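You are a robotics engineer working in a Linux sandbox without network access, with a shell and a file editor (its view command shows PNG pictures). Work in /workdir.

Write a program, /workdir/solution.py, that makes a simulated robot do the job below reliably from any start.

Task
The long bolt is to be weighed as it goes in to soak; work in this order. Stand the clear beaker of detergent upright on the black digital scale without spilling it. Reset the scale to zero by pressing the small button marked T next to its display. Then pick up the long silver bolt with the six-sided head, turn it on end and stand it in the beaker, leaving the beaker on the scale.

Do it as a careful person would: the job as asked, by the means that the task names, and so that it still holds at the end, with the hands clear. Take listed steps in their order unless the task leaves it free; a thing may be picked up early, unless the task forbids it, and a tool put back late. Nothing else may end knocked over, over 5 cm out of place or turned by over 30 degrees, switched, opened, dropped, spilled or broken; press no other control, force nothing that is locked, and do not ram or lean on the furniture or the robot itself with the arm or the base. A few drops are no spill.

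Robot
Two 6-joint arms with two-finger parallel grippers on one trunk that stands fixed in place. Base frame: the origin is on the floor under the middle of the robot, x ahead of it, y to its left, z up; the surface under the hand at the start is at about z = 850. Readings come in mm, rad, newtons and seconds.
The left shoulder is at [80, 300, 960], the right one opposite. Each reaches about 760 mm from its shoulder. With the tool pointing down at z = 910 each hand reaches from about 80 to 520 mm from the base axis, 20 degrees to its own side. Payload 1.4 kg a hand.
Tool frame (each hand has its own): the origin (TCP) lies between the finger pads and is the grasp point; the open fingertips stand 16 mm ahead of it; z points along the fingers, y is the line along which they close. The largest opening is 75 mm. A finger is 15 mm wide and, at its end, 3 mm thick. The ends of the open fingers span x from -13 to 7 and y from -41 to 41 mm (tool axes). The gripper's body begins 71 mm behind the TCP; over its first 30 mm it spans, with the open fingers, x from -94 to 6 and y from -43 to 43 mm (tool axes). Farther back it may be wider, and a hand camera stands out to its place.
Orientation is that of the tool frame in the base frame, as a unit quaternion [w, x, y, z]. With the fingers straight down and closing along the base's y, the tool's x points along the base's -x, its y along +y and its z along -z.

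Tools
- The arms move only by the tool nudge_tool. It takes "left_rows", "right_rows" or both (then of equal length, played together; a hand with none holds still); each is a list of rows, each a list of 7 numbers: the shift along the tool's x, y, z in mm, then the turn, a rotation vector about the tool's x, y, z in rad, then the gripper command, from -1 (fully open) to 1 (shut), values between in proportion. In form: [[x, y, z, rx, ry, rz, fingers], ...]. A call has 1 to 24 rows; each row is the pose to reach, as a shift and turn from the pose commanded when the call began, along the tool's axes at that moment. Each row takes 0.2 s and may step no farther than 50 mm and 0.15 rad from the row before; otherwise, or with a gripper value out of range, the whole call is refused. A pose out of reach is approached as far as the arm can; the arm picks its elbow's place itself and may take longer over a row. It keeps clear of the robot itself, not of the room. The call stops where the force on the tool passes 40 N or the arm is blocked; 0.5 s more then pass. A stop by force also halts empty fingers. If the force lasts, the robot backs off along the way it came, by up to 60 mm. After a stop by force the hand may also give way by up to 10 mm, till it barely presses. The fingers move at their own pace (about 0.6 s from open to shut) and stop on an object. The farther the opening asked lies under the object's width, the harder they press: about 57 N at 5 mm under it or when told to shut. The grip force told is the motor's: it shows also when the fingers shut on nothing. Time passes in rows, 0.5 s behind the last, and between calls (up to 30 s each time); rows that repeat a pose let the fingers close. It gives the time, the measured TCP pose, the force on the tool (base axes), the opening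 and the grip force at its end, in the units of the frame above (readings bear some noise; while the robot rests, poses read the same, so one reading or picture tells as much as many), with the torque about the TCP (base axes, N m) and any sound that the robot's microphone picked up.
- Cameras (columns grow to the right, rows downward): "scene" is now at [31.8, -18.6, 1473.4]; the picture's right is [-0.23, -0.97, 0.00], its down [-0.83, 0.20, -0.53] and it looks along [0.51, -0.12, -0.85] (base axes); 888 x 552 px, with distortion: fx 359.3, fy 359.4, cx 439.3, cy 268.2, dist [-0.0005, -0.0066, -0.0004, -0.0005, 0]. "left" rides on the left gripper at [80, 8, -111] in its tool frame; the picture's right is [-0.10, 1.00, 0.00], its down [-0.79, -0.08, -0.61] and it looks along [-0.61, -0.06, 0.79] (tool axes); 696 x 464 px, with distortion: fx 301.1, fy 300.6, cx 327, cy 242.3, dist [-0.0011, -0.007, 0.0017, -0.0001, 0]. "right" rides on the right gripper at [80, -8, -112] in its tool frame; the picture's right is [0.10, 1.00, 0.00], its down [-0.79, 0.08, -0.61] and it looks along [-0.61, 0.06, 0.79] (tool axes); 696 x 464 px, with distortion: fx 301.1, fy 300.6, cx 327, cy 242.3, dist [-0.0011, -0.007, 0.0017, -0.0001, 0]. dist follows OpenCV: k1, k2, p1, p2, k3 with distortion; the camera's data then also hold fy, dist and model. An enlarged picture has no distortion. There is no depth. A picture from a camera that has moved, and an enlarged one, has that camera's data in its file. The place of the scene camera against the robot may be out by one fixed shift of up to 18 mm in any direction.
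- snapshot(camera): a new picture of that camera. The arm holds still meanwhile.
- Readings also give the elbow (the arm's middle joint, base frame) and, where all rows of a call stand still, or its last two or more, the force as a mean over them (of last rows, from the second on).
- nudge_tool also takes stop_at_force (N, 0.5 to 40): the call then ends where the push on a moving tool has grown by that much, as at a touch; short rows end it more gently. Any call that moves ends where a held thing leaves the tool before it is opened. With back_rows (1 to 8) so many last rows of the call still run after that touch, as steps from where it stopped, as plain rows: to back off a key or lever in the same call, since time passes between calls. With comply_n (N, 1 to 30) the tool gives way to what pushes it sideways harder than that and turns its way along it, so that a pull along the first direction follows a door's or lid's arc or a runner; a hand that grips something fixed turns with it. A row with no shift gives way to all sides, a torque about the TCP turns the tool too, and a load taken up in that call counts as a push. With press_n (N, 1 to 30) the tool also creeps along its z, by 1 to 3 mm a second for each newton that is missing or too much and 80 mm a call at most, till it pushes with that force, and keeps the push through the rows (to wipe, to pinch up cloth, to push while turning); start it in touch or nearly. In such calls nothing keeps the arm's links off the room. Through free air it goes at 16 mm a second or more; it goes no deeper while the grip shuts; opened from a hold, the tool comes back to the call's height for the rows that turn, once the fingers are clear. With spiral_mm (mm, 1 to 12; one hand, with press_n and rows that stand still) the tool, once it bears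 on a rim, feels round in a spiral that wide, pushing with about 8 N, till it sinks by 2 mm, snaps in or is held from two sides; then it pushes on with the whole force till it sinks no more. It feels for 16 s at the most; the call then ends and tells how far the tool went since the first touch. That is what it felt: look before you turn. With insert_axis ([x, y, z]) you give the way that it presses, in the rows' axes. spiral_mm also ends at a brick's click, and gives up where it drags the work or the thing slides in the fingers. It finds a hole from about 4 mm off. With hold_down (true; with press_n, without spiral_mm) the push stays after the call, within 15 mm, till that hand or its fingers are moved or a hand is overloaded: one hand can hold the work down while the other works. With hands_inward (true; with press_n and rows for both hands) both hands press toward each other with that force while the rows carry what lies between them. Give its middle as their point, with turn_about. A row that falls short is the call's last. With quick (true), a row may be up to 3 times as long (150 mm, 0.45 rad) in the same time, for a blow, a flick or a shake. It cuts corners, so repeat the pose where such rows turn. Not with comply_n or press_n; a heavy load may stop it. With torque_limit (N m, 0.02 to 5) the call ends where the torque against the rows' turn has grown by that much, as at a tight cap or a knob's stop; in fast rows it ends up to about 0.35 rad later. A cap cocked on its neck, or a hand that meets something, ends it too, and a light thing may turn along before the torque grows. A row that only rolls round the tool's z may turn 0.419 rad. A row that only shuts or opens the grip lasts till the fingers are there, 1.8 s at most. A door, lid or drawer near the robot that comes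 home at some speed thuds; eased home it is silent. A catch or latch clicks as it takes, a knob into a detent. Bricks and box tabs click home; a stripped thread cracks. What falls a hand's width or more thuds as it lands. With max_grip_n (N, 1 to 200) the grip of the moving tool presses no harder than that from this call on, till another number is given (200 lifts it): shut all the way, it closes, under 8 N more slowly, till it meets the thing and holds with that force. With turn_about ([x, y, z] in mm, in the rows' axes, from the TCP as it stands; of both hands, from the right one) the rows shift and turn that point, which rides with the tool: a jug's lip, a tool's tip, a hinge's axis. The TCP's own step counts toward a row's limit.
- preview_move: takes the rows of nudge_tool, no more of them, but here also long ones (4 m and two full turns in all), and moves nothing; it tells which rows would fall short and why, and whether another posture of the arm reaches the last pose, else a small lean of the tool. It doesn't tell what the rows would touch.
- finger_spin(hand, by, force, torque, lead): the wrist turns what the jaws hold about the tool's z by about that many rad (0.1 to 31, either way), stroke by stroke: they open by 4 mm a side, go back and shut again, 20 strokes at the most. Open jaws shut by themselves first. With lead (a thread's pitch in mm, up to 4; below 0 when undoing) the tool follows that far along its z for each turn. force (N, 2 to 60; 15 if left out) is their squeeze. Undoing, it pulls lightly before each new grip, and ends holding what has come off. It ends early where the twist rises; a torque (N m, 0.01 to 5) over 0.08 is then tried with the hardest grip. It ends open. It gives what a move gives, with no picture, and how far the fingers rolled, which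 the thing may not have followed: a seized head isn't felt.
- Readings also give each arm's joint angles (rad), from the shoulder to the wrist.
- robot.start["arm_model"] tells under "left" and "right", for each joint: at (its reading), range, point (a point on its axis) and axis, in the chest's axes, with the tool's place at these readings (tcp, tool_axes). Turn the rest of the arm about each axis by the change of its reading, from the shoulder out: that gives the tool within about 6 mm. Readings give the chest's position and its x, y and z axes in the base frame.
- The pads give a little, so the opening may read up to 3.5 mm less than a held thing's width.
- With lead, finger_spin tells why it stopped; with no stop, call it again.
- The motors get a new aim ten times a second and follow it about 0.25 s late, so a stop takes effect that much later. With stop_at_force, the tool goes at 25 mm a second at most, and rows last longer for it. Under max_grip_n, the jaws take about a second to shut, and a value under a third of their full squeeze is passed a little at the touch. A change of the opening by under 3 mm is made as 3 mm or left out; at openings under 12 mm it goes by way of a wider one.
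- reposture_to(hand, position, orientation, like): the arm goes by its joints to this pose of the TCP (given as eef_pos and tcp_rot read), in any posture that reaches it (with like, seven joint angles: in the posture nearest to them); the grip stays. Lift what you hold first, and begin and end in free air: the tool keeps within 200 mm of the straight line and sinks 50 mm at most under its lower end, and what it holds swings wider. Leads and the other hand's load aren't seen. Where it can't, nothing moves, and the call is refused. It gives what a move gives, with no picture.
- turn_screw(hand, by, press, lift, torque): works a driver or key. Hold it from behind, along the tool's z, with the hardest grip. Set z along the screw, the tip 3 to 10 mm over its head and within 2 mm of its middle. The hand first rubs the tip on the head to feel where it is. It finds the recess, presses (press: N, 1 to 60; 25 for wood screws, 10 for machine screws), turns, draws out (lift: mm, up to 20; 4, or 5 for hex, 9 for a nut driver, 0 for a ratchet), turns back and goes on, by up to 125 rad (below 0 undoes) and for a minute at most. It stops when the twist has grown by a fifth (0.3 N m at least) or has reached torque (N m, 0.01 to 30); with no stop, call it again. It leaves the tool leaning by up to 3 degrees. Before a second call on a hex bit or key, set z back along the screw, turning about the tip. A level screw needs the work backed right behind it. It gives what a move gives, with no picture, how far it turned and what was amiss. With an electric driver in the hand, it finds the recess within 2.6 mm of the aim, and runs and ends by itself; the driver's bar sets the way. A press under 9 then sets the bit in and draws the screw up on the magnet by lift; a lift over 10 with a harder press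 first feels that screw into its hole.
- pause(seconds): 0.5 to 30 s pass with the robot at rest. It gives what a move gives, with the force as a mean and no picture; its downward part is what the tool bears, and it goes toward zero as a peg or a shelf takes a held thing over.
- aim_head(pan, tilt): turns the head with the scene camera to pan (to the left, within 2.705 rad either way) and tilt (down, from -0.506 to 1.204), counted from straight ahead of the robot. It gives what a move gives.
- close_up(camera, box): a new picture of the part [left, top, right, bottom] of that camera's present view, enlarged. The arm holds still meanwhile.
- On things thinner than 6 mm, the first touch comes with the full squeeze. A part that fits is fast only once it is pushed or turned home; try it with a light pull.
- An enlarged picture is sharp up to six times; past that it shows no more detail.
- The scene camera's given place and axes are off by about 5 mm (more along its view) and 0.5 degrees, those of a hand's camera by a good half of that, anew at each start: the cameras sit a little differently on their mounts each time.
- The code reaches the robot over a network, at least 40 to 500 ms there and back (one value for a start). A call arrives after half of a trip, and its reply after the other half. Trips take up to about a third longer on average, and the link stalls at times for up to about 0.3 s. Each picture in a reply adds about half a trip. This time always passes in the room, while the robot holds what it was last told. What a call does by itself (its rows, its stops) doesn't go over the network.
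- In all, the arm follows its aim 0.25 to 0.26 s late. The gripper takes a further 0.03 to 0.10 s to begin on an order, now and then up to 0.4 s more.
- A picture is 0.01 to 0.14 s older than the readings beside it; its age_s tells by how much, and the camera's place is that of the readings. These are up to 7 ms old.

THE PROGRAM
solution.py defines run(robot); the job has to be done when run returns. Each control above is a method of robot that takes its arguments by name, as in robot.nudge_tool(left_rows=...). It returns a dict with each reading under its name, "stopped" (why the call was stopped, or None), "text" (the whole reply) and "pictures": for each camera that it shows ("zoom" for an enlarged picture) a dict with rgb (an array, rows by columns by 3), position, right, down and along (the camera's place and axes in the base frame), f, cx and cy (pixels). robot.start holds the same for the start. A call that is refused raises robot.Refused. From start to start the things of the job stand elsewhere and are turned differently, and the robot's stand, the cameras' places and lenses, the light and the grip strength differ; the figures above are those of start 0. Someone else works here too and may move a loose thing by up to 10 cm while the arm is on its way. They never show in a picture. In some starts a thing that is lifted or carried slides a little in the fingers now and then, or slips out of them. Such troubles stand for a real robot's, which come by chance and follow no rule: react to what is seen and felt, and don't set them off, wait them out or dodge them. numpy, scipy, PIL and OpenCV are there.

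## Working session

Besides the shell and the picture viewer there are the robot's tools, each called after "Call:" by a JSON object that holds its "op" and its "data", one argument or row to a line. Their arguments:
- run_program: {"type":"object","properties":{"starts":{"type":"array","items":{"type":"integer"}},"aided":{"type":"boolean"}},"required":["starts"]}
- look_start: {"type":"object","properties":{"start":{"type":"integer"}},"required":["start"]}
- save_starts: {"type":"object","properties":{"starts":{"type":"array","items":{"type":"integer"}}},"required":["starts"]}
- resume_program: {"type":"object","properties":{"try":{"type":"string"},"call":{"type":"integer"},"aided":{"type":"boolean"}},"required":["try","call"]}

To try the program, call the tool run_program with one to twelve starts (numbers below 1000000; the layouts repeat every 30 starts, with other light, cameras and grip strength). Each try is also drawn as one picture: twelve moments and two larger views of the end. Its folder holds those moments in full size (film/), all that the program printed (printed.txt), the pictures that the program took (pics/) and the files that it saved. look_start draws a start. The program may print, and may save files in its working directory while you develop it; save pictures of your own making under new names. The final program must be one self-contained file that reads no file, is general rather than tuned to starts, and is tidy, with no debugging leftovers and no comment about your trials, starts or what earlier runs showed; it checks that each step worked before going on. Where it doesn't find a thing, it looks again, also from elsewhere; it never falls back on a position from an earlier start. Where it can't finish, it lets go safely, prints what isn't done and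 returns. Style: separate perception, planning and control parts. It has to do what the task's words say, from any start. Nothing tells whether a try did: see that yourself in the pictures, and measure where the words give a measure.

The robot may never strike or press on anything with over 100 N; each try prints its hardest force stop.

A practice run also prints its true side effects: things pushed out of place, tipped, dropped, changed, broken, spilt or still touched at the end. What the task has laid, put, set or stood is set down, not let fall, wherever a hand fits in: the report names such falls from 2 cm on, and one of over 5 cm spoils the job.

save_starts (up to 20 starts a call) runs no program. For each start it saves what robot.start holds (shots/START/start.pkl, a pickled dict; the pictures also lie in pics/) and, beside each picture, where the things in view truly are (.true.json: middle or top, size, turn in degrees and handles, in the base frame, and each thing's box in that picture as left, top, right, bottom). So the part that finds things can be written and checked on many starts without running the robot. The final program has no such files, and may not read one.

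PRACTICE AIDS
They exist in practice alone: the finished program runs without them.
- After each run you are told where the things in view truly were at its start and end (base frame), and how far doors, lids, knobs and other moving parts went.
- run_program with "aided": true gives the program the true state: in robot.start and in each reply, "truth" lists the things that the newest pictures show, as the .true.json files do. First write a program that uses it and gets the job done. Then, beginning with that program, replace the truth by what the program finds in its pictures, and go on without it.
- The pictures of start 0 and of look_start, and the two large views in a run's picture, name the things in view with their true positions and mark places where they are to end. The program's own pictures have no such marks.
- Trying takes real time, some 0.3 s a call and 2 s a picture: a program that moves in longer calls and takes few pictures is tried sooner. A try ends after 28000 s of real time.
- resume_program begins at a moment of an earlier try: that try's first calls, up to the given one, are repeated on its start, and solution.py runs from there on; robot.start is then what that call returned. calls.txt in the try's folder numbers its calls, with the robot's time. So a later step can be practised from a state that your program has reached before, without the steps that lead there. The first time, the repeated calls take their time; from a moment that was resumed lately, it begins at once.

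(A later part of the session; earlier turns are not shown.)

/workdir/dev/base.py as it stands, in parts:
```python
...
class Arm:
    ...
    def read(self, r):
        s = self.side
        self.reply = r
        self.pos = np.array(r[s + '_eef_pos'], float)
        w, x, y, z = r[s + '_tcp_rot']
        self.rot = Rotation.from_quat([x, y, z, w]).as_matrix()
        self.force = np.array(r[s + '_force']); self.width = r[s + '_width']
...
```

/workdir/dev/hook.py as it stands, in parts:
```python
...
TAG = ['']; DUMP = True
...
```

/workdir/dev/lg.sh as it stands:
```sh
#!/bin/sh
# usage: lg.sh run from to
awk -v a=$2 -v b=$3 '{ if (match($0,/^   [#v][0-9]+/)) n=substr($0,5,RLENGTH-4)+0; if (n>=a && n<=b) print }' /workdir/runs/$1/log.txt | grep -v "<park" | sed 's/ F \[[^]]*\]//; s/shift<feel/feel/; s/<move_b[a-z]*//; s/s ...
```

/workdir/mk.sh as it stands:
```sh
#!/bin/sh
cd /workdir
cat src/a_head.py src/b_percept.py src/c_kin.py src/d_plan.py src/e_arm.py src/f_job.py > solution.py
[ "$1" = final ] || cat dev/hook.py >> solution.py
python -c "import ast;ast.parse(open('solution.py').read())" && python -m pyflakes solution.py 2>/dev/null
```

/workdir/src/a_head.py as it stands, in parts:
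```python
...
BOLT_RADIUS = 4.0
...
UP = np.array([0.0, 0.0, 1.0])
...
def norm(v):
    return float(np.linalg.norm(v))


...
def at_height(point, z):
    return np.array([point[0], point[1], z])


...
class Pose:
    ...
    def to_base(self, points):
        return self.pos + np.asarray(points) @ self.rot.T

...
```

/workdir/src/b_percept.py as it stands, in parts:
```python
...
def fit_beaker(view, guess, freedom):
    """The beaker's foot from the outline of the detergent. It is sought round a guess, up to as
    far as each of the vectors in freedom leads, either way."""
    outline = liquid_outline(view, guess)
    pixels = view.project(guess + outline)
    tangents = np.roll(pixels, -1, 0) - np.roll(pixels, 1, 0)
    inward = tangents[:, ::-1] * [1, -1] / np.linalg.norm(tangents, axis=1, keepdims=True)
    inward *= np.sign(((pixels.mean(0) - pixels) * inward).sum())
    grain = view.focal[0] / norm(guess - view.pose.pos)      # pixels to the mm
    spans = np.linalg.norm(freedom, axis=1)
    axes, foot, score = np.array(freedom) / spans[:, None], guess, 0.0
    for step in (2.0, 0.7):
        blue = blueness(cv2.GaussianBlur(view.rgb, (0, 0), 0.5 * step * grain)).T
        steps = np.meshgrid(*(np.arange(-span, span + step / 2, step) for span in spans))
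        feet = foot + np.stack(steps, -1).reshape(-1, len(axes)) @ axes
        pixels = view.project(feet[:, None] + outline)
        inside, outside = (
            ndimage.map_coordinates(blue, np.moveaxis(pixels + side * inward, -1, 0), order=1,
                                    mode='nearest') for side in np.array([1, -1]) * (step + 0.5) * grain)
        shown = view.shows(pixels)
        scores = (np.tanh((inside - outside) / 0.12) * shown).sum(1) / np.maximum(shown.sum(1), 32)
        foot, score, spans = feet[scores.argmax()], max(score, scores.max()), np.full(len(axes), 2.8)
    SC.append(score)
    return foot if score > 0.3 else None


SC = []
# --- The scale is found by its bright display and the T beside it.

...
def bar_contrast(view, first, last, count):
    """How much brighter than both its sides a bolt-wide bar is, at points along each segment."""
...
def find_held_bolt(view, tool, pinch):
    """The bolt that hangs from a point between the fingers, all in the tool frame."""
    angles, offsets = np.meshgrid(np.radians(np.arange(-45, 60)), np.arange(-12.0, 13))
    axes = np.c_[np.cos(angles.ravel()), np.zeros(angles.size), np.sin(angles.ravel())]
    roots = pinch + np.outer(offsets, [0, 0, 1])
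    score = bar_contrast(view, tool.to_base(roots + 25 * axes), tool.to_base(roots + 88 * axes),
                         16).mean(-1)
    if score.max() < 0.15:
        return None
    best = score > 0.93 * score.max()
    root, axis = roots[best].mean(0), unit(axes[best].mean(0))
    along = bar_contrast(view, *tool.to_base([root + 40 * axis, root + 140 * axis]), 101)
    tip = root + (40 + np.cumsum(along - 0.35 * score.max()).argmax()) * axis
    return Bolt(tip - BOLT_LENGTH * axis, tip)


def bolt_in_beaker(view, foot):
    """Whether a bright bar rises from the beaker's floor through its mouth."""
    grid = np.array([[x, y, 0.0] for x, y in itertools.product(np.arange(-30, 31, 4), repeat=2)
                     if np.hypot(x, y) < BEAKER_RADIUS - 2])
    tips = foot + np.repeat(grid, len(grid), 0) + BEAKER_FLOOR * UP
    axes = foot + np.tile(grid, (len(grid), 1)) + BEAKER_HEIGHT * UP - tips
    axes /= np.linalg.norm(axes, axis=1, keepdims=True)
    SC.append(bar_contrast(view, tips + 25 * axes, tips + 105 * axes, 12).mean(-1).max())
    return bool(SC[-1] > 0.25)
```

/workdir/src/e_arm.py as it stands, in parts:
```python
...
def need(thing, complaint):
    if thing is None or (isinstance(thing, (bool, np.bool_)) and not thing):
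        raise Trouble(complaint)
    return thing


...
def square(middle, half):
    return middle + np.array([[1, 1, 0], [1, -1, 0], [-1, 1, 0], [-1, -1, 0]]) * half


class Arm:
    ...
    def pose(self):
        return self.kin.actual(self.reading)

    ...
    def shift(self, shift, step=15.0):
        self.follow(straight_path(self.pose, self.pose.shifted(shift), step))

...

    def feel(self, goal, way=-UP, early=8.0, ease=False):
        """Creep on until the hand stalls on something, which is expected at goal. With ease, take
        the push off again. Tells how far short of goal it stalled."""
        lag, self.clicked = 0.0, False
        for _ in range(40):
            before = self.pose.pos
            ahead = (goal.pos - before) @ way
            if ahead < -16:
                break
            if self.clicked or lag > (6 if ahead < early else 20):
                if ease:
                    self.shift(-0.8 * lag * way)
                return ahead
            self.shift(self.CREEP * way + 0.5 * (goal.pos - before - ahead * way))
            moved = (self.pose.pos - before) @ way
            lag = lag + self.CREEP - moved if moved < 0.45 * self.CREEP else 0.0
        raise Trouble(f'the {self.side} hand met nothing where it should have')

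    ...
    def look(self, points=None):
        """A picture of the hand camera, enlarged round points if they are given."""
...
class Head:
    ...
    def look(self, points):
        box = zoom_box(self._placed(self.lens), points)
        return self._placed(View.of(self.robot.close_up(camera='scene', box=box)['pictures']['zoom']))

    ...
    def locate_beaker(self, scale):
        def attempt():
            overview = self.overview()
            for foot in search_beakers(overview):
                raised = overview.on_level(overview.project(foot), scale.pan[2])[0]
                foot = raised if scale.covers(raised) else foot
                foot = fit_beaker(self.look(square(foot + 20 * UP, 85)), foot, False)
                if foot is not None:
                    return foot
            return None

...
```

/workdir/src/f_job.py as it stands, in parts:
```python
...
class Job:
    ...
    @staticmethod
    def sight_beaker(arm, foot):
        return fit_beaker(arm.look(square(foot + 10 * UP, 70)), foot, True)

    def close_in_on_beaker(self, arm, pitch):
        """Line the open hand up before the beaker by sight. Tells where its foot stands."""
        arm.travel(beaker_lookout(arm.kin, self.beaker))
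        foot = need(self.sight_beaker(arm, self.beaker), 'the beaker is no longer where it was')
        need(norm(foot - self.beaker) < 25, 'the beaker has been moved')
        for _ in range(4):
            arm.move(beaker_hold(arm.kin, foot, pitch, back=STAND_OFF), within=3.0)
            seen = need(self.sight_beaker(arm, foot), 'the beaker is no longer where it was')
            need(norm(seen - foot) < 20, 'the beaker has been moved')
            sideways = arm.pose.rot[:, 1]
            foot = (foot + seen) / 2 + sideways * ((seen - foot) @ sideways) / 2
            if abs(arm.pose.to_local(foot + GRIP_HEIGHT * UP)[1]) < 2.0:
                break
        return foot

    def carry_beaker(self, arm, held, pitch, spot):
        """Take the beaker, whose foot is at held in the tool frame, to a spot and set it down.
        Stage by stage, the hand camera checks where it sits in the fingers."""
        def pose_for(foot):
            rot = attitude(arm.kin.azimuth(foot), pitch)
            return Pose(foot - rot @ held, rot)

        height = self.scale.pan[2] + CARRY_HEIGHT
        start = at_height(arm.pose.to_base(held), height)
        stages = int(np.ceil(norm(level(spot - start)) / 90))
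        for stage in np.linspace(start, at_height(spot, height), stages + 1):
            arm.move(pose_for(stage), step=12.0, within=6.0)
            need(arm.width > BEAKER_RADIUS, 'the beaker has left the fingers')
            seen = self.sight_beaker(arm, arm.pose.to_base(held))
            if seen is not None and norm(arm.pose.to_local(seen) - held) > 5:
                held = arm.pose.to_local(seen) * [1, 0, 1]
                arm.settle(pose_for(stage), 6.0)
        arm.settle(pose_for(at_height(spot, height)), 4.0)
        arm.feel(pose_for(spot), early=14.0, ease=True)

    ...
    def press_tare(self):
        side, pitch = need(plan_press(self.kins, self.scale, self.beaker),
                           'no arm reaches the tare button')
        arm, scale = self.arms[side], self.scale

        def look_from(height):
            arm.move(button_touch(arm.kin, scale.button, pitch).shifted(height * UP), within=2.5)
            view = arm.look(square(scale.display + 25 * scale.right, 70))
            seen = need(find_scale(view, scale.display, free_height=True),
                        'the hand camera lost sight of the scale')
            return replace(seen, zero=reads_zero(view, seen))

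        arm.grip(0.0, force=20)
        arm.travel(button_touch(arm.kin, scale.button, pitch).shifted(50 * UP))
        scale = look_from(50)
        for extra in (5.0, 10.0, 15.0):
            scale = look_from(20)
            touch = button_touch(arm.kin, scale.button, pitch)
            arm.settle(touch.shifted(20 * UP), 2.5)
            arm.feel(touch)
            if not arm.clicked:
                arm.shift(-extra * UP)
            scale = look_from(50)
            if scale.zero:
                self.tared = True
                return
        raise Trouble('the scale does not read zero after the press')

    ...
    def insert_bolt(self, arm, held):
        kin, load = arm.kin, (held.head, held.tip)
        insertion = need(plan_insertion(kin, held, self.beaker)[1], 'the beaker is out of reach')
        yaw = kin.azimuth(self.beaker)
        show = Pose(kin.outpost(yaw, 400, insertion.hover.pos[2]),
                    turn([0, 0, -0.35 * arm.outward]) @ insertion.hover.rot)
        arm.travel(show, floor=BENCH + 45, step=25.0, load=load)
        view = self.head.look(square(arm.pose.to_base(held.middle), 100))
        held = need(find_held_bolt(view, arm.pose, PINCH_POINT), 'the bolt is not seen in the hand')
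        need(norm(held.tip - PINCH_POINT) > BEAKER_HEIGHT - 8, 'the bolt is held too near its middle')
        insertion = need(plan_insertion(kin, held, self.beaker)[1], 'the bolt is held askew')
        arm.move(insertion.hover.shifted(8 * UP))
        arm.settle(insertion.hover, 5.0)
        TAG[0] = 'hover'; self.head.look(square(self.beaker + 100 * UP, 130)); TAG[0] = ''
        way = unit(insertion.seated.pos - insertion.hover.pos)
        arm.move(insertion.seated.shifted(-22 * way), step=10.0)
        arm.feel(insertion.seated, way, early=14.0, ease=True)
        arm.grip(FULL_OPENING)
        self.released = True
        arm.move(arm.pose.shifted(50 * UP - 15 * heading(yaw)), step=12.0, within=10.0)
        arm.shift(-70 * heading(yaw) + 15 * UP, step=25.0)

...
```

View /workdir/view/m.png

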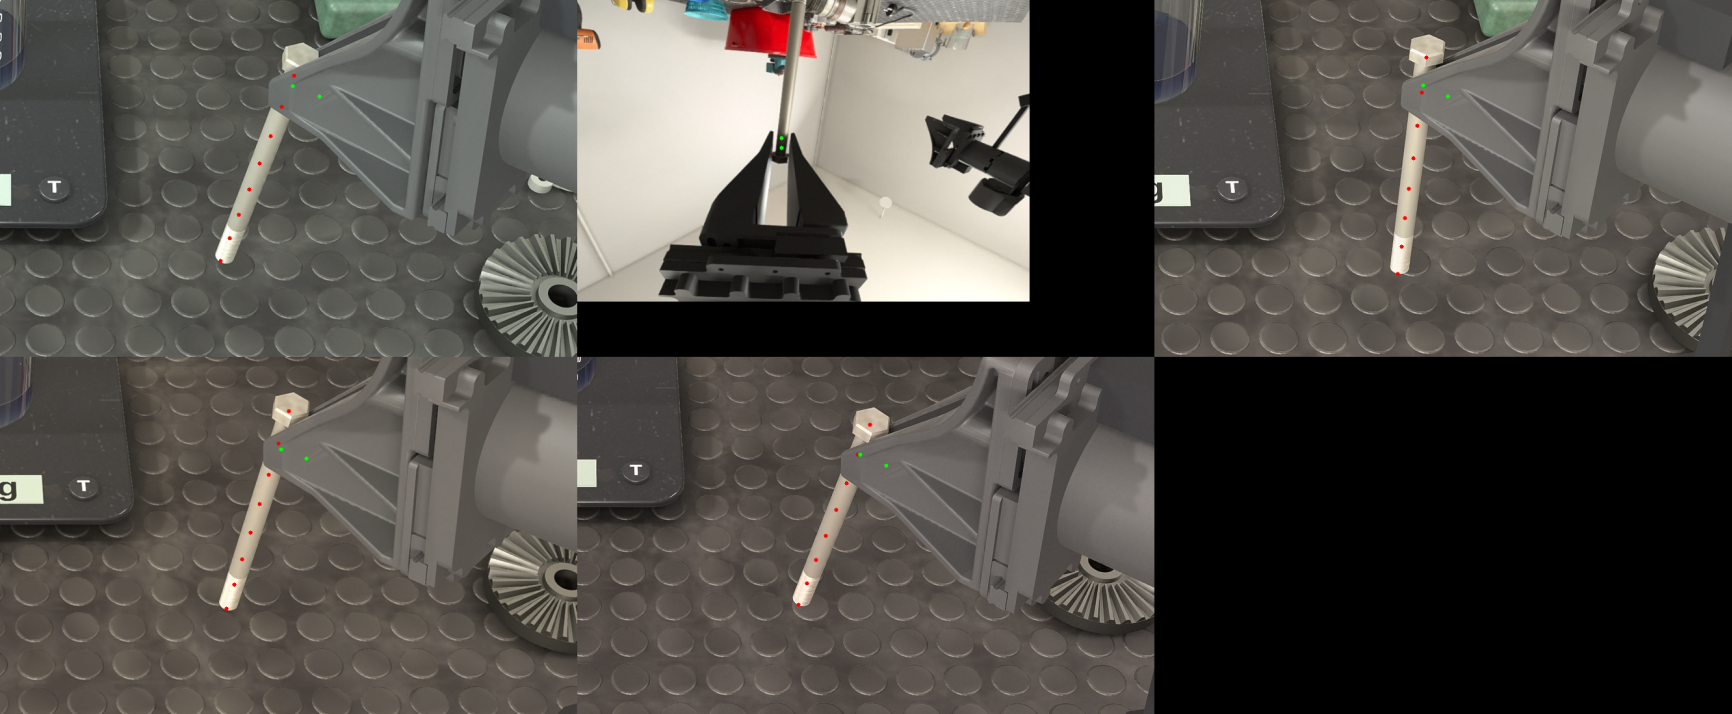

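```bash
cd /workdir && python - <<'E'
p='src/b_percept.py'; s=open(p).read()
s=s.replace('''    SC.append(bar_contrast(view, tips + 25 * axes, tips + 105 * axes, 12).mean(-1).max())
    return bool(SC[-1] > 0.25)''','''    return bool(bar_contrast(view, tips + 25 * axes, tips + 105 * axes, 12).mean(-1).max() > 0.18)''')
s=s.replace('''    SC.append(score)
    return foot if score > 0.3 else None


SC = []
''','''    return foot if score > 0.35 else None


''')
s=s.replace('''    tip = root + (40 + np.cumsum(along - 0.35 * score.max()).argmax()) * axis''','''    tip = root + (40 - BOLT_RADIUS + np.cumsum(along - 0.35 * score.max()).argmax()) * axis''')
open(p,'w').write(s)
p='src/e_arm.py'; s=open(p).read()
s=s.replace('''foot = fit_beaker(self.look(square(foot + 20 * UP, 85)), foot, False)''','''foot = fit_beaker(self.look(square(foot + 20 * UP, 85)), foot, 24 * np.eye(3)[:2])''')
open(p,'w').write(s)
p='src/f_job.py'; s=open(p).read()
s=s.replace('''    def sight_beaker(arm, foot):
        return fit_beaker(arm.look(square(foot + 10 * UP, 70)), foot, True)''','''    def sight_beaker(arm, foot, freedom):
        return fit_beaker(arm.look(square(foot + 10 * UP, 70)), foot, freedom)''')
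s=s.replace('''        foot = need(self.sight_beaker(arm, self.beaker), 'the beaker is no longer where it was')
        need(norm(foot - self.beaker) < 25, 'the beaker has been moved')
''','''        foot = need(self.sight_beaker(arm, self.beaker, np.diag([30, 30, 12])),
                    'the beaker is no longer where it was')
        need(norm(foot - self.beaker) < 25, 'the beaker has been moved')
''')
s=s.replace('''            seen = need(self.sight_beaker(arm, foot), 'the beaker is no longer where it was')
            need(norm(seen - foot) < 20, 'the beaker has been moved')
            sideways = arm.pose.rot[:, 1]
            foot = (foot + seen) / 2 + sideways * ((seen - foot) @ sideways) / 2
''','''            seen = need(self.sight_beaker(arm, foot, [20 * arm.pose.rot[:, 1], 12 * UP]),
                        'the beaker is no longer where it was')
            need(norm(seen - foot) < 16, 'the beaker has been moved')
            foot = at_height(seen, (seen[2] + foot[2]) / 2)
''')
s=s.replace('''seen = self.sight_beaker(arm, arm.pose.to_base(held))''','''seen = self.sight_beaker(arm, arm.pose.to_base(held), [24 * UP])''')
s=s.replace('''        TAG[0] = 'hover'; self.head.look(square(self.beaker + 100 * UP, 130)); TAG[0] = ''\n''','')
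open(p,'w').write(s)
E
./mk.sh; grep -n "TAG" src/*; dev/lg.sh 009_start5 56 104 | cut -c1-200
```

```text
 #56 69.7 l 2r [727.1 30.8 936.6] p72 w 75.0 0.0 grip |T cup [721.0, 26.0, 915.0] y -57.0 tilt 0 [868.0, 963.0]
 #57 71.7 l 7r [664.4 55.7 945.6] p71 w 75.0 0.0 shift 
 v061 scene see_scale = find_scale Scale(btn [632.4 -32.7 871. ] zero None) = reads_zero False
 v062 scene overview
 v063 scene locate_beaker = fit_beaker [729.7 25.9 868. ] = plan_press (right, 0.79)
 #64 83.7 r 2r [ 381. -414. 1148.8] p86 w 0.0 0.0 grip<press_tare 
 #65 86.1 r 9r [ 593.3 -207.5 1112.5] p64 w 0.0 0.0 travel<press_tare 
 #66 88.4 r 8r [627.4 -38.1 946.1] p46 w 0.0 0.1 travel<press_tare 
 #67 89.8 r 4r [626.1 -37.5 934. ] p45 w 0.0 0.1 settle<travel<press_tare 
 #68 90.6 r 1r [625. -36.3 934.2] p45 w 0.0 0.1 move<look_from<press_tare 
 v069 right look_from = find_scale Scale(btn [627.1 -29.5 876. ] zero None) = reads_zero False
 #70 91.6 r 1r [618.7 -33. 899.5] p44 w 0.0 0.1 move<look_from<press_tare 
 #71 93.1 r 4r [620.4 -32.8 908.2] p45 w 0.0 0.1 settle<look_from 
 #72 93.9 r 1r [619.9 -32.4 911.9] p45 w 0.0 0.1 settle<look_from 
 v073 right look_from = find_scale Scale(btn [625.2 -31.7 877.3] zero None) = reads_zero False
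 #74 95.0 r 1r [618.7 -33.4 912.2] p45 w 0.0 0.0 settle<press_tare 
 #75 95.8 r 1r [617.3 -35. 908.9] p45 w 0.0 0.0 feel<press_tare 
 #76 96.6 r 1r [618.1 -34.4 906.8] p45 w 0.0 0.1 feel<press_tare 
 #77 97.4 r 1r [619.2 -34.7 906.3] p45 w 0.0 0.0 feel<press_tare 
 #78 98.2 r 1r [617.1 -35.1 898.6] p45 w 0.0 0.1 feel<press_tare 
 #79 99.0 r 1r [617.5 -35.5 897.1] p45 w 0.0 0.1 feel<press_tare 
 #80 99.8 r 1r [618.8 -35.5 896.7] p46 w 0.0 0.0 feel<press_tare 
 #81 100.6 r 1r [619.4 -34.6 896.9] p46 w 0.0 0.1 shift<press_tare 
 #82 102.0 r 4r [617.3 -35.5 930.6] p44 w 0.0 0.0 move<look_from<press_tare 
 #83 103.4 r 4r [618.2 -35.7 943.5] p45 w 0.0 0.2 settle<look_from 
 v084 right look_from = find_scale Scale(btn [627.7 -32.4 876.7] zero None) = reads_zero False
 #85 105.1 r 4r [622. -34.4 921.2] p46 w 0.0 0.0 move<look_from<press_tare 
 #86 106.0 r 1r [620.6 -35.6 915.9] p46 w 0.0 0.1 settle<look_from 
 #87 106.8 r 1r [620.4 -36.8 909.2] p45 w 0.0 0.0 settle<look_from 
 #88 107.6 r 1r [620.4 -36.7 909.7] p45 w 0.0 0.1 settle<look_from 
 v089 right look_from = find_scale Scale(btn [625.6 -33.8 876.4] zero None) = reads_zero False
 #90 108.7 r 1r [620.8 -36.3 908.8] p45 w 0.0 0.0 feel<press_tare 
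 #91 109.5 r 1r [619.2 -37. 903.2] p45 w 0.0 0.0 feel<press_tare 
 #92 110.3 r 1r [619.5 -36.9 899.5] p45 w 0.0 0.0 feel<press_tare 
 #93 111.1 r 1r [617.4 -37.9 893. ] p44 w 0.0 0.1 feel<press_tare 
 #94 112.0 r 1r [618.9 -37.2 892.7] p45 w 0.0 0.1 feel<press_tare 
 #95 112.8 r 1r [619.9 -36.9 891. ] p45 w 0.0 0.2 feel<press_tare 
 #96 113.6 r 1r [619.7 -36.7 887.7] p45 w 0.0 0.0 feel<press_tare ['heard: click']
 #97 115.2 r 5r [616.3 -37.7 922.3] p43 w 0.0 0.0 move<look_from<press_tare 
 #98 116.6 r 4r [618.1 -37.6 936.6] p44 w 0.0 0.0 settle<look_from 
 #99 117.5 r 1r [618.7 -37.3 942.2] p45 w 0.0 0.1 settle<look_from 
 v100 right look_from = find_scale Scale(btn [627.7 -31.2 877.3] zero None) = reads_zero True
 v103 scene see_scale = find_scale Scale(btn [632.4 -32.7 871. ] zero None) = reads_zero True
 v104 scene overview
```

```bash
cd /workdir && python - <<'E'
p='src/e_arm.py'; s=open(p).read()
s=s.replace('''    def feel(self, goal, way=-UP, early=8.0, ease=False):
        """Creep on until the hand stalls on something, which is expected at goal. With ease, take
        the push off again. Tells how far short of goal it stalled."""''','''    def feel(self, goal, way=-UP, early=8.0, push=6.0, ease=False):
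        """Creep on until something clicks or the hand stalls, push behind its aim, as is expected
        from early before goal on. With ease, take the push off again. Tells how far short of goal
        it ended."""''')
s=s.replace("lag > (6 if ahead < early else 20)","lag > (push if ahead < early else 20)")
open(p,'w').write(s)
p='src/f_job.py'; s=open(p).read()
s=s.replace("for extra in (5.0, 10.0, 15.0):","for push in (14.0, 18.0, 22.0):")
s=s.replace('''            arm.feel(touch)
            if not arm.clicked:
                arm.shift(-extra * UP)
''','''            arm.feel(touch, push=push)
''')
open(p,'w').write(s)
E
./mk.sh
```

```text
(no output)
```

Call:
{"op": "run_program", "data": {
  "starts": [13,4,6,8,9,10,11,12],
  "aided": true
}}

```text
start 13: the program ran to its end; ended at 254 s after 161 calls; force stops 0; side effects: none; picture: runs/010_start13/film.png
truly, at the start (base frame, mm): cup of bath detergent middle [508.0, 208.0, 897.0], turned -72.0 degrees; small digital scale pan top [778.0, -30.0, 868.0], turned -90.0 degrees; small digital scale tare button middle [674.0, -85.0, 869.0], slid to -0.0 (shut 0.0, open 2.0); long hex bolt middle [468.0, -219.0, 856.0], turned 96.0 degrees; face gear middle [605.0, -360.0, 857.0], turned -90.0 degrees; scorched armature middle [520.0, -550.0, 871.0], turned -90.0 degrees; grease brush middle [445.0, -570.0, 858.0], turned -90.0 degrees; new armature middle [595.0, -550.0, 871.0], turned -90.0 degrees; ball bearing started in its seat middle [725.0, -400.0, 872.0], slid to 0.0 (shut 0.0, open 6.0); motor end shield middle [725.0, -400.0, 860.0], turned -90.0 degrees; fuse test key middle [721.0, -606.0, 880.0], slid to -0.0 (shut 0.0, open 2.0)
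truly, at the end (base frame, mm): cup of bath detergent middle [740.0, -39.0, 915.0], turned -99.0 degrees; small digital scale pan top [778.0, -30.0, 868.0], turned -90.0 degrees; small digital scale tare button middle [674.0, -85.0, 869.0], slid to -0.0 (shut 0.0, open 2.0); long hex bolt middle [733.0, -41.0, 927.0], turned 38.0 degrees; scorched armature middle [520.0, -550.0, 871.0], turned -90.0 degrees; grease brush middle [445.0, -570.0, 858.0], turned -90.0 degrees; face gear middle [605.0, -360.0, 857.0], turned -90.0 degrees; new armature middle [595.0, -550.0, 871.0], turned -90.0 degrees; ball bearing started in its seat middle [725.0, -400.0, 872.0], slid to 0.0 (shut 0.0, open 6.0); crank gear in the case middle [764.0, 406.0, 917.0], turned to -0.0 degrees (shut 0.0, open 360.0); motor end shield middle [725.0, -400.0, 860.0], turned -90.0 degrees
truly, parts that move: small digital scale tare button slides from 0 (shut) to 2 (open) mm: -0 at the start, -0 to 0.4 on the way, -0 at the end; ball bearing started in its seat slides from 0 (shut) to 6 (open) mm: 0 at the start, 0 to 0 on the way, 0 at the end; fuse test key slides from 0 (shut) to 2 (open) mm: -0 at the start, -0 to -0 on the way, -0 at the end; crank gear in the case turns from 0 (shut) to 360 (open) degrees: -0 at the start, -0 to -0 on the way, -0 at the end; press ram slides from 0 (shut) to 32 (open) mm: 0 at the start, 0 to 0 on the way, 0 at the end; hammer armature turns from 0 (shut) to 360 (open) degrees: -0 at the start, -0 to -0 on the way, -0 at the end; bit case lid turns from 0 (shut) to 170 (open) degrees: -0 at the start, -0 to -0 on the way, -0 at the end; press lever turns from 0 (shut) to 140 (open) degrees: -0 at the start, -0 to -0 on the way, -0 at the end
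end 250.7 161

start 4: the program ran to its end; ended at 262 s after 160 calls; force stops 0; side effects: none; picture: runs/010_start4/film.png
truly, at the start (base frame, mm): cup of bath detergent middle [495.0, 118.0, 897.0], turned 78.0 degrees; small digital scale pan top [728.0, -80.0, 868.0], turned -90.0 degrees; small digital scale tare button middle [624.0, -135.0, 869.0], slid to -0.0 (shut 0.0, open 2.0); long hex bolt middle [514.0, -104.0, 856.0], turned 78.0 degrees; face gear middle [555.0, -410.0, 857.0], turned -90.0 degrees; scorched armature middle [470.0, -600.0, 871.0], turned -90.0 degrees; crank gear in the case middle [714.0, 356.0, 917.0], turned to -0.0 degrees (shut 0.0, open 360.0); grease brush middle [395.0, -620.0, 858.0], turned -90.0 degrees; new armature middle [545.0, -600.0, 871.0], turned -90.0 degrees; hammer gear case middle [770.0, 256.0, 894.0], turned -67.0 degrees; hammer plug middle [687.0, 516.0, 866.0], turned -60.0 degrees; small digital scale middle [710.0, -80.0, 859.0], turned -90.0 degrees; hammer armature middle [796.0, 409.0, 893.0], turned to -0.0 degrees (shut 0.0, open 360.0)
truly, at the end (base frame, mm): cup of bath detergent middle [722.0, -89.0, 915.0], turned 61.0 degrees; small digital scale pan top [728.0, -80.0, 868.0], turned -90.0 degrees; small digital scale tare button middle [624.0, -135.0, 869.0], slid to -0.0 (shut 0.0, open 2.0); long hex bolt middle [514.0, -104.0, 856.0], turned 78.0 degrees; face gear middle [555.0, -410.0, 857.0], turned -90.0 degrees; scorched armature middle [470.0, -600.0, 871.0], turned -90.0 degrees; grease brush middle [395.0, -620.0, 858.0], turned -90.0 degrees; new armature middle [545.0, -600.0, 871.0], turned -90.0 degrees; crank gear in the case middle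 [714.0, 356.0, 917.0], turned to -0.0 degrees (shut 0.0, open 360.0); ball bearing started in its seat middle [675.0, -450.0, 872.0], slid to 0.0 (shut 0.0, open 6.0); motor end shield middle [675.0, -450.0, 860.0], turned -90.0 degrees; hammer plug middle [687.0, 516.0, 866.0], turned -60.0 degrees
truly, parts that move: small digital scale tare button slides from 0 (shut) to 2 (open) mm: -0 at the start, -0 to 1.2 on the way, -0 at the end; crank gear in the case turns from 0 (shut) to 360 (open) degrees: -0 at the start, -0 to -0 on the way, -0 at the end; hammer armature turns from 0 (shut) to 360 (open) degrees: -0 at the start, -0 to -0 on the way, -0 at the end; press ram slides from 0 (shut) to 32 (open) mm: 0 at the start, 0 to 0 on the way, 0 at the end; ball bearing started in its seat slides from 0 (shut) to 6 (open) mm: 0 at the start, 0 to 0 on the way, 0 at the end; bit case lid turns from 0 (shut) to 170 (open) degrees: -0 at the start, -0 to -0 on the way, -0 at the end; press lever turns from 0 (shut) to 140 (open) degrees: -0 at the start, -0 to -0 on the way, -0 at the end
[151.3] Looking again: the bolt is no longer where it was.
[172.2] Looking again: the bolt is no longer where it was.
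[193.1] Looking again: the bolt is no longer where it was.
[214.6] Looking again: the bolt is no longer where it was.
[234.8] Looking again: the bolt is no longer where it was.
[255.0] Looking again: the bolt is no longer where it was.
[262.1] Not done: standing the bolt in the beaker.
end 262.1 160

start 6: the program ran to its end; ended at 190 s after 151 calls; force stops 0; side effects: none; picture: runs/010_start6/film.png
truly, at the start (base frame, mm): cup of bath detergent middle [414.0, 158.0, 897.0], turned 79.0 degrees; small digital scale pan top [678.0, 20.0, 868.0], turned -90.0 degrees; small digital scale tare button middle [574.0, -35.0, 869.0], slid to -0.0 (shut 0.0, open 2.0); long hex bolt middle [468.0, -81.0, 856.0], turned 105.0 degrees; face gear middle [505.0, -310.0, 857.0], turned -90.0 degrees; scorched armature middle [420.0, -500.0, 871.0], turned -90.0 degrees; new armature middle [495.0, -500.0, 871.0], turned -90.0 degrees; ball bearing started in its seat middle [625.0, -350.0, 872.0], slid to 0.0 (shut 0.0, open 6.0); motor end shield middle [625.0, -350.0, 860.0], turned -90.0 degrees; grease brush middle [345.0, -520.0, 858.0], turned -90.0 degrees; crank gear in the case middle [664.0, 456.0, 917.0], turned to -0.0 degrees (shut 0.0, open 360.0); hammer gear case middle [720.0, 356.0, 894.0], turned -67.0 degrees; fuse test key middle [621.0, -556.0, 880.0], slid to -0.0 (shut 0.0, open 2.0); small digital scale middle [660.0, 20.0, 859.0], turned -90.0 degrees; hammer plug middle [637.0, 616.0, 866.0], turned -60.0 degrees; hammer armature middle [746.0, 509.0, 893.0], turned to -0.0 degrees (shut 0.0, open 360.0)
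truly, at the end (base frame, mm): cup of bath detergent middle [678.0, 12.0, 915.0], turned 76.0 degrees; small digital scale pan top [678.0, 20.0, 868.0], turned -90.0 degrees; small digital scale tare button middle [574.0, -35.0, 869.0], slid to -0.0 (shut 0.0, open 2.0); long hex bolt middle [675.0, 9.0, 927.0], turned 51.0 degrees; scorched armature middle [420.0, -500.0, 871.0], turned -90.0 degrees; new armature middle [495.0, -500.0, 871.0], turned -90.0 degrees; grease brush middle [345.0, -520.0, 858.0], turned -90.0 degrees; face gear middle [505.0, -310.0, 857.0], turned -90.0 degrees; crank gear in the case middle [664.0, 456.0, 917.0], turned to -0.0 degrees (shut 0.0, open 360.0); ball bearing started in its seat middle [625.0, -350.0, 872.0], slid to 0.0 (shut 0.0, open 6.0); fuse test key middle [621.0, -556.0, 880.0], slid to -0.0 (shut 0.0, open 2.0); motor end shield middle [625.0, -350.0, 860.0], turned -90.0 degrees; hammer gear case middle [720.0, 356.0, 894.0], turned -67.0 degrees; hammer plug middle [637.0, 616.0, 866.0], turned -60.0 degrees; cartridge fuse middle [610.0, -639.0, 855.0], turned -90.0 degrees
truly, parts that move: small digital scale tare button slides from 0 (shut) to 2 (open) mm: -0 at the start, -0 to 0.5 on the way, -0 at the end; ball bearing started in its seat slides from 0 (shut) to 6 (open) mm: 0 at the start, 0 to 0 on the way, 0 at the end; crank gear in the case turns from 0 (shut) to 360 (open) degrees: -0 at the start, -0 to -0 on the way, -0 at the end; fuse test key slides from 0 (shut) to 2 (open) mm: -0 at the start, -0 to -0 on the way, -0 at the end; hammer armature turns from 0 (shut) to 360 (open) degrees: -0 at the start, -0 to -0 on the way, -0 at the end; armature tester switch turns from -9 (shut) to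 9 (open) degrees: -9 at the start, -9 to -9 on the way, -9 at the end; press ram slides from 0 (shut) to 32 (open) mm: 0 at the start, 0 to 0 on the way, 0 at the end; bit case lid turns from 0 (shut) to 170 (open) degrees: -0 at the start, -0 to -0 on the way, -0 at the end
[127.2] Looking again: the fingers missed the bolt.
end 189.0 151

start 8: the program ran to its end; ended at 266 s after 201 calls; force stops 0; side effects: detergent cup is still touched; picture: runs/010_start8/film.png
truly, at the start (base frame, mm): cup of bath detergent middle [428.0, 170.0, 897.0], turned 35.0 degrees; small digital scale pan top [678.0, -30.0, 868.0], turned -90.0 degrees; small digital scale tare button middle [574.0, -85.0, 869.0], slid to -0.0 (shut 0.0, open 2.0); long hex bolt middle [537.0, -236.0, 856.0], turned 96.0 degrees; face gear middle [505.0, -360.0, 857.0], turned -90.0 degrees; motor end shield middle [625.0, -400.0, 860.0], turned -90.0 degrees; scorched armature middle [420.0, -550.0, 871.0], turned -90.0 degrees; new armature middle [495.0, -550.0, 871.0], turned -90.0 degrees; grease brush middle [345.0, -570.0, 858.0], turned -90.0 degrees; hammer gear case middle [720.0, 306.0, 894.0], turned -67.0 degrees; hammer plug middle [637.0, 566.0, 866.0], turned -60.0 degrees; small digital scale middle [660.0, -30.0, 859.0], turned -90.0 degrees; fuse test key middle [621.0, -606.0, 880.0], slid to -0.0 (shut 0.0, open 2.0); hammer armature middle [746.0, 459.0, 893.0], turned to -0.0 degrees (shut 0.0, open 360.0); press ram middle [790.0, -320.0, 1042.0], slid to 0.0 (shut 0.0, open 32.0); armature tester switch middle [729.0, -594.0, 885.0], turned to -9.0 degrees (shut -9.0, open 9.0)
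truly, at the end (base frame, mm): cup of bath detergent middle [399.0, -417.0, 1090.0], turned -37.0 degrees; small digital scale pan top [678.0, -30.0, 868.0], turned -90.0 degrees; small digital scale tare button middle [574.0, -85.0, 869.0], slid to -0.0 (shut 0.0, open 2.0); long hex bolt middle [394.0, -410.0, 1099.0], turned -27.0 degrees; scorched armature middle [420.0, -550.0, 871.0], turned -90.0 degrees; face gear middle [505.0, -360.0, 857.0], turned -90.0 degrees; new armature middle [495.0, -550.0, 871.0], turned -90.0 degrees; grease brush middle [345.0, -570.0, 858.0], turned -90.0 degrees; crank gear in the case middle [664.0, 406.0, 917.0], turned to -0.0 degrees (shut 0.0, open 360.0); ball bearing started in its seat middle [625.0, -400.0, 872.0], slid to 0.0 (shut 0.0, open 6.0); motor end shield middle [625.0, -400.0, 860.0], turned -90.0 degrees; hammer plug middle [637.0, 566.0, 866.0], turned -60.0 degrees; fuse test key middle [621.0, -606.0, 880.0], slid to -0.0 (shut 0.0, open 2.0); hammer gear case middle [720.0, 306.0, 894.0], turned -67.0 degrees; press ram middle [790.0, -320.0, 1042.0], slid to 0.0 (shut 0.0, open 32.0); hammer armature middle [746.0, 459.0, 893.0], turned to -0.0 degrees (shut 0.0, open 360.0)
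truly, parts that move: small digital scale tare button slides from 0 (shut) to 2 (open) mm: -0 at the start, -0 to 1.4 on the way, -0 at the end; fuse test key slides from 0 (shut) to 2 (open) mm: -0 at the start, -0 to -0 on the way, -0 at the end; hammer armature turns from 0 (shut) to 360 (open) degrees: -0 at the start, -0 to -0 on the way, -0 at the end; press ram slides from 0 (shut) to 32 (open) mm: 0 at the start, 0 to 0 on the way, 0 at the end; armature tester switch turns from -9 (shut) to 9 (open) degrees: -9 at the start, -9 to -9 on the way, -9 at the end; ball bearing started in its seat slides from 0 (shut) to 6 (open) mm: 0 at the start, 0 to 0 on the way, 0 at the end; crank gear in the case turns from 0 (shut) to 360 (open) degrees: -0 at the start, -0 to -0 on the way, -0 at the end; press lever turns from 0 (shut) to 140 (open) degrees: -0 at the start, -0 to -0 on the way, -0 at the end
[207.3] Looking again: the beaker is not to be seen.
[221.6] Looking again: the beaker is not to be seen.
[236.0] Looking again: the beaker is not to be seen.
[250.4] Looking again: the beaker is not to be seen.
[264.9] Looking again: the beaker is not to be seen.
[264.9] Not done: standing the bolt in the beaker.
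end 264.9 201

start 9: the program ran to its end; ended at 178 s after 137 calls; force stops 0; side effects: none; picture: runs/010_start9/film.png
truly, at the start (base frame, mm): cup of bath detergent middle [486.0, 102.0, 897.0], turned -8.0 degrees; small digital scale pan top [678.0, -80.0, 868.0], turned -90.0 degrees; small digital scale tare button middle [574.0, -135.0, 869.0], slid to -0.0 (shut 0.0, open 2.0); long hex bolt middle [479.0, -271.0, 856.0], turned 120.0 degrees; face gear middle [505.0, -410.0, 857.0], turned -90.0 degrees; crank gear in the case middle [664.0, 356.0, 917.0], turned to -0.0 degrees (shut 0.0, open 360.0); motor end shield middle [625.0, -450.0, 860.0], turned -90.0 degrees; hammer gear case middle [720.0, 256.0, 894.0], turned -67.0 degrees; new armature middle [495.0, -600.0, 871.0], turned -90.0 degrees; hammer plug middle [637.0, 516.0, 866.0], turned -60.0 degrees; small digital scale middle [660.0, -80.0, 859.0], turned -90.0 degrees; hammer armature middle [746.0, 409.0, 893.0], turned to -0.0 degrees (shut 0.0, open 360.0); fuse test key middle [621.0, -656.0, 880.0], slid to -0.0 (shut 0.0, open 2.0); press ram middle [790.0, -370.0, 1042.0], slid to 0.0 (shut 0.0, open 32.0); flange screw middle [842.0, 294.0, 856.0], turned 94.0 degrees
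truly, at the end (base frame, mm): cup of bath detergent middle [680.0, -76.0, 915.0], turned -28.0 degrees; small digital scale pan top [678.0, -80.0, 868.0], turned -90.0 degrees; small digital scale tare button middle [574.0, -135.0, 869.0], slid to -0.0 (shut 0.0, open 2.0); long hex bolt middle [697.0, -70.0, 933.0], turned -165.0 degrees; face gear middle [505.0, -410.0, 857.0], turned -90.0 degrees; scorched armature middle [420.0, -600.0, 871.0], turned -90.0 degrees; new armature middle [495.0, -600.0, 871.0], turned -90.0 degrees; grease brush middle [345.0, -620.0, 858.0], turned -90.0 degrees; crank gear in the case middle [664.0, 356.0, 917.0], turned to -0.0 degrees (shut 0.0, open 360.0); ball bearing started in its seat middle [625.0, -450.0, 872.0], slid to 0.0 (shut 0.0, open 6.0); motor end shield middle [625.0, -450.0, 860.0], turned -90.0 degrees; hammer plug middle [637.0, 516.0, 866.0], turned -60.0 degrees; hammer gear case middle [720.0, 256.0, 894.0], turned -67.0 degrees; press ram middle [790.0, -370.0, 1042.0], slid to 0.0 (shut 0.0, open 32.0); hammer armature middle [746.0, 409.0, 893.0], turned to -0.0 degrees (shut 0.0, open 360.0)
truly, parts that move: small digital scale tare button slides from 0 (shut) to 2 (open) mm: -0 at the start, -0 to 1.1 on the way, -0 at the end; crank gear in the case turns from 0 (shut) to 360 (open) degrees: -0 at the start, -0 to -0 on the way, -0 at the end; hammer armature turns from 0 (shut) to 360 (open) degrees: -0 at the start, -0 to -0 on the way, -0 at the end; fuse test key slides from 0 (shut) to 2 (open) mm: -0 at the start, -0 to -0 on the way, -0 at the end; press ram slides from 0 (shut) to 32 (open) mm: 0 at the start, 0 to 0 on the way, 0 at the end; ball bearing started in its seat slides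 from 0 (shut) to 6 (open) mm: 0 at the start, 0 to 0 on the way, 0 at the end; bit case lid turns from 0 (shut) to 170 (open) degrees: -0 at the start, -0 to -0 on the way, -0 at the end; press lever turns from 0 (shut) to 140 (open) degrees: -0 at the start, -0 to -0 on the way, -0 at the end
end 176.2 137

start 10: the program ran to its end; ended at 173 s after 125 calls; force stops 0; side effects: none; picture: runs/010_start10/film.png
truly, at the start (base frame, mm): cup of bath detergent middle [462.0, 28.0, 897.0], turned -93.0 degrees; small digital scale pan top [678.0, -30.0, 868.0], turned -90.0 degrees; small digital scale tare button middle [574.0, -85.0, 869.0], slid to -0.0 (shut 0.0, open 2.0); long hex bolt middle [518.0, -205.0, 856.0], turned -145.0 degrees; face gear middle [505.0, -360.0, 857.0], turned -90.0 degrees; motor end shield middle [625.0, -400.0, 860.0], turned -90.0 degrees; scorched armature middle [420.0, -550.0, 871.0], turned -90.0 degrees; new armature middle [495.0, -550.0, 871.0], turned -90.0 degrees; grease brush middle [345.0, -570.0, 858.0], turned -90.0 degrees; hammer gear case middle [720.0, 306.0, 894.0], turned -67.0 degrees; hammer plug middle [637.0, 566.0, 866.0], turned -60.0 degrees; small digital scale middle [660.0, -30.0, 859.0], turned -90.0 degrees; fuse test key middle [621.0, -606.0, 880.0], slid to -0.0 (shut 0.0, open 2.0); hammer armature middle [746.0, 459.0, 893.0], turned to -0.0 degrees (shut 0.0, open 360.0); press ram middle [790.0, -320.0, 1042.0], slid to 0.0 (shut 0.0, open 32.0); armature tester switch middle [729.0, -594.0, 885.0], turned to -9.0 degrees (shut -9.0, open 9.0)
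truly, at the end (base frame, mm): cup of bath detergent middle [462.0, 28.0, 897.0], turned -93.0 degrees; small digital scale pan top [678.0, -30.0, 868.0], turned -90.0 degrees; small digital scale tare button middle [574.0, -85.0, 869.0], slid to -0.0 (shut 0.0, open 2.0); long hex bolt middle [518.0, -205.0, 856.0], turned -145.0 degrees; scorched armature middle [420.0, -550.0, 871.0], turned -90.0 degrees; face gear middle [505.0, -360.0, 857.0], turned -90.0 degrees; new armature middle [495.0, -550.0, 871.0], turned -90.0 degrees; grease brush middle [345.0, -570.0, 858.0], turned -90.0 degrees; ball bearing started in its seat middle [625.0, -400.0, 872.0], slid to 0.0 (shut 0.0, open 6.0); crank gear in the case middle [664.0, 406.0, 917.0], turned to -0.0 degrees (shut 0.0, open 360.0); motor end shield middle [625.0, -400.0, 860.0], turned -90.0 degrees; fuse test key middle [621.0, -606.0, 880.0], slid to -0.0 (shut 0.0, open 2.0); hammer plug middle [637.0, 566.0, 866.0], turned -60.0 degrees; hammer gear case middle [720.0, 306.0, 894.0], turned -67.0 degrees; press ram middle [790.0, -320.0, 1042.0], slid to 0.0 (shut 0.0, open 32.0)
truly, parts that move: small digital scale tare button slides from 0 (shut) to 2 (open) mm: -0 at the start, -0 to -0 on the way, -0 at the end; fuse test key slides from 0 (shut) to 2 (open) mm: -0 at the start, -0 to -0 on the way, -0 at the end; hammer armature turns from 0 (shut) to 360 (open) degrees: -0 at the start, -0 to -0 on the way, -0 at the end; press ram slides from 0 (shut) to 32 (open) mm: 0 at the start, 0 to 0 on the way, 0 at the end; armature tester switch turns from -9 (shut) to 9 (open) degrees: -9 at the start, -9 to -9 on the way, -9 at the end; ball bearing started in its seat slides from 0 (shut)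 to 6 (open) mm: 0 at the start, 0 to 0 on the way, 0 at the end; crank gear in the case turns from 0 (shut) to 360 (open) degrees: -0 at the start, -0 to -0 on the way, -0 at the end
[36.0] Looking again: the left hand could not take its bearings.
[55.1] Looking again: the left hand could not take its bearings.
[74.3] Looking again: the left hand could not take its bearings.
[93.5] Looking again: the left hand could not take its bearings.
[112.3] Looking again: the left hand could not take its bearings.
[131.2] Looking again: the left hand could not take its bearings.
[152.0] Looking again: the left hand could not take its bearings.
[172.0] Looking again: the left hand could not take its bearings.
[172.0] Not done: standing the beaker on the scale, zeroing the scale, standing the bolt in the beaker.
end 172.0 125

start 11: the program ran to its end; ended at 250 s after 199 calls; force stops 0; side effects: none; picture: runs/010_start11/film.png
truly, at the start (base frame, mm): cup of bath detergent middle [433.0, 189.0, 897.0], turned -67.0 degrees; small digital scale pan top [678.0, 20.0, 868.0], turned -90.0 degrees; small digital scale tare button middle [574.0, -35.0, 869.0], slid to -0.0 (shut 0.0, open 2.0); long hex bolt middle [480.0, 32.0, 856.0], turned -62.0 degrees; face gear middle [505.0, -310.0, 857.0], turned -90.0 degrees; scorched armature middle [420.0, -500.0, 871.0], turned -90.0 degrees; new armature middle [495.0, -500.0, 871.0], turned -90.0 degrees; ball bearing started in its seat middle [625.0, -350.0, 872.0], slid to 0.0 (shut 0.0, open 6.0); motor end shield middle [625.0, -350.0, 860.0], turned -90.0 degrees; grease brush middle [345.0, -520.0, 858.0], turned -90.0 degrees; crank gear in the case middle [664.0, 456.0, 917.0], turned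 to -0.0 degrees (shut 0.0, open 360.0); hammer gear case middle [720.0, 356.0, 894.0], turned -67.0 degrees; fuse test key middle [621.0, -556.0, 880.0], slid to -0.0 (shut 0.0, open 2.0); small digital scale middle [660.0, 20.0, 859.0], turned -90.0 degrees; hammer plug middle [637.0, 616.0, 866.0], turned -60.0 degrees; hammer armature middle [746.0, 509.0, 893.0], turned to -0.0 degrees (shut 0.0, open 360.0)
truly, at the end (base frame, mm): cup of bath detergent middle [676.0, 16.0, 915.0], turned -76.0 degrees; small digital scale pan top [678.0, 20.0, 868.0], turned -90.0 degrees; small digital scale tare button middle [574.0, -35.0, 869.0], slid to -0.0 (shut 0.0, open 2.0); long hex bolt middle [669.0, 12.0, 927.0], turned -33.0 degrees; scorched armature middle [420.0, -500.0, 871.0], turned -90.0 degrees; new armature middle [495.0, -500.0, 871.0], turned -90.0 degrees; grease brush middle [345.0, -520.0, 858.0], turned -90.0 degrees; face gear middle [505.0, -310.0, 857.0], turned -90.0 degrees; crank gear in the case middle [664.0, 456.0, 917.0], turned to -0.0 degrees (shut 0.0, open 360.0); ball bearing started in its seat middle [625.0, -350.0, 872.0], slid to 0.0 (shut 0.0, open 6.0); motor end shield middle [625.0, -350.0, 860.0], turned -90.0 degrees; fuse test key middle [621.0, -556.0, 880.0], slid to -0.0 (shut 0.0, open 2.0); hammer gear case middle [720.0, 356.0, 894.0], turned -67.0 degrees; hammer plug middle [637.0, 616.0, 866.0], turned -60.0 degrees; cartridge fuse middle [610.0, -639.0, 855.0], turned -90.0 degrees; press ram middle [790.0, -270.0, 1042.0], slid to 0.0 (shut 0.0, open 32.0)
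truly, parts that move: small digital scale tare button slides from 0 (shut) to 2 (open) mm: -0 at the start, -0 to 1.3 on the way, -0 at the end; ball bearing started in its seat slides from 0 (shut) to 6 (open) mm: 0 at the start, 0 to 0 on the way, 0 at the end; crank gear in the case turns from 0 (shut) to 360 (open) degrees: -0 at the start, -0 to -0 on the way, -0 at the end; fuse test key slides from 0 (shut) to 2 (open) mm: -0 at the start, -0 to -0 on the way, -0 at the end; hammer armature turns from 0 (shut) to 360 (open) degrees: -0 at the start, -0 to -0 on the way, -0 at the end; armature tester switch turns from -9 (shut) to 9 (open) degrees: -9 at the start, -9 to -9 on the way, -9 at the end; press ram slides from 0 (shut) to 32 (open) mm: 0 at the start, 0 to 0 on the way, 0 at the end; bit case lid turns from 0 (shut) to 170 (open) degrees: -0 at the start, -0 to -0 on the way, -0 at the end
[181.8] Looking again: the fingers missed the bolt.
end 249.2 199

start 12: the program ran to its end; ended at 255 s after 193 calls; force stops 0; side effects: none; picture: runs/010_start12/film.png
truly, at the start (base frame, mm): cup of bath detergent middle [563.0, 130.0, 897.0], turned 94.0 degrees; small digital scale pan top [728.0, -80.0, 868.0], turned -90.0 degrees; small digital scale tare button middle [624.0, -135.0, 869.0], slid to -0.0 (shut 0.0, open 2.0); long hex bolt middle [524.0, -101.0, 856.0], turned -123.0 degrees; face gear middle [555.0, -410.0, 857.0], turned -90.0 degrees; scorched armature middle [470.0, -600.0, 871.0], turned -90.0 degrees; ball bearing started in its seat middle [675.0, -450.0, 872.0], slid to 0.0 (shut 0.0, open 6.0); motor end shield middle [675.0, -450.0, 860.0], turned -90.0 degrees; crank gear in the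 case middle [714.0, 356.0, 917.0], turned to -0.0 degrees (shut 0.0, open 360.0); grease brush middle [395.0, -620.0, 858.0], turned -90.0 degrees; new armature middle [545.0, -600.0, 871.0], turned -90.0 degrees; hammer gear case middle [770.0, 256.0, 894.0], turned -67.0 degrees; hammer plug middle [687.0, 516.0, 866.0], turned -60.0 degrees; small digital scale middle [710.0, -80.0, 859.0], turned -90.0 degrees; hammer armature middle [796.0, 409.0, 893.0], turned to -0.0 degrees (shut 0.0, open 360.0); fuse test key middle [671.0, -656.0, 880.0], slid to -0.0 (shut 0.0, open 2.0)
truly, at the end (base frame, mm): cup of bath detergent middle [726.0, -78.0, 915.0], turned 71.0 degrees; small digital scale pan top [728.0, -80.0, 868.0], turned -90.0 degrees; small digital scale tare button middle [624.0, -135.0, 869.0], slid to -0.0 (shut 0.0, open 2.0); long hex bolt middle [726.0, -84.0, 926.0], turned 68.0 degrees; face gear middle [555.0, -410.0, 857.0], turned -90.0 degrees; scorched armature middle [470.0, -600.0, 871.0], turned -90.0 degrees; grease brush middle [395.0, -620.0, 858.0], turned -90.0 degrees; new armature middle [545.0, -600.0, 871.0], turned -90.0 degrees; crank gear in the case middle [714.0, 356.0, 917.0], turned to -0.0 degrees (shut 0.0, open 360.0); ball bearing started in its seat middle [675.0, -450.0, 872.0], slid to 0.0 (shut 0.0, open 6.0); motor end shield middle [675.0, -450.0, 860.0], turned -90.0 degrees; hammer plug middle [687.0, 516.0, 866.0], turned -60.0 degrees
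truly, parts that move: small digital scale tare button slides from 0 (shut) to 2 (open) mm: -0 at the start, -0 to 0.8 on the way, -0 at the end; ball bearing started in its seat slides from 0 (shut) to 6 (open) mm: 0 at the start, 0 to 0 on the way, 0 at the end; crank gear in the case turns from 0 (shut) to 360 (open) degrees: -0 at the start, -0 to -0 on the way, -0 at the end; hammer armature turns from 0 (shut) to 360 (open) degrees: -0 at the start, -0 to -0 on the way, -0 at the end; fuse test key slides from 0 (shut) to 2 (open) mm: -0 at the start, -0 to -0 on the way, -0 at the end; press ram slides from 0 (shut) to 32 (open) mm: 0 at the start, 0 to 0 on the way, 0 at the end; bit case lid turns from 0 (shut) to 170 (open) degrees: -0 at the start, -0 to -0 on the way, -0 at the end; press lever turns from 0 (shut) to 140 (open) degrees: -0 at the start, -0 to -0 on the way, -0 at the end
[41.9] Looking again: the right hand could not take its bearings.
end 252.9 193
```

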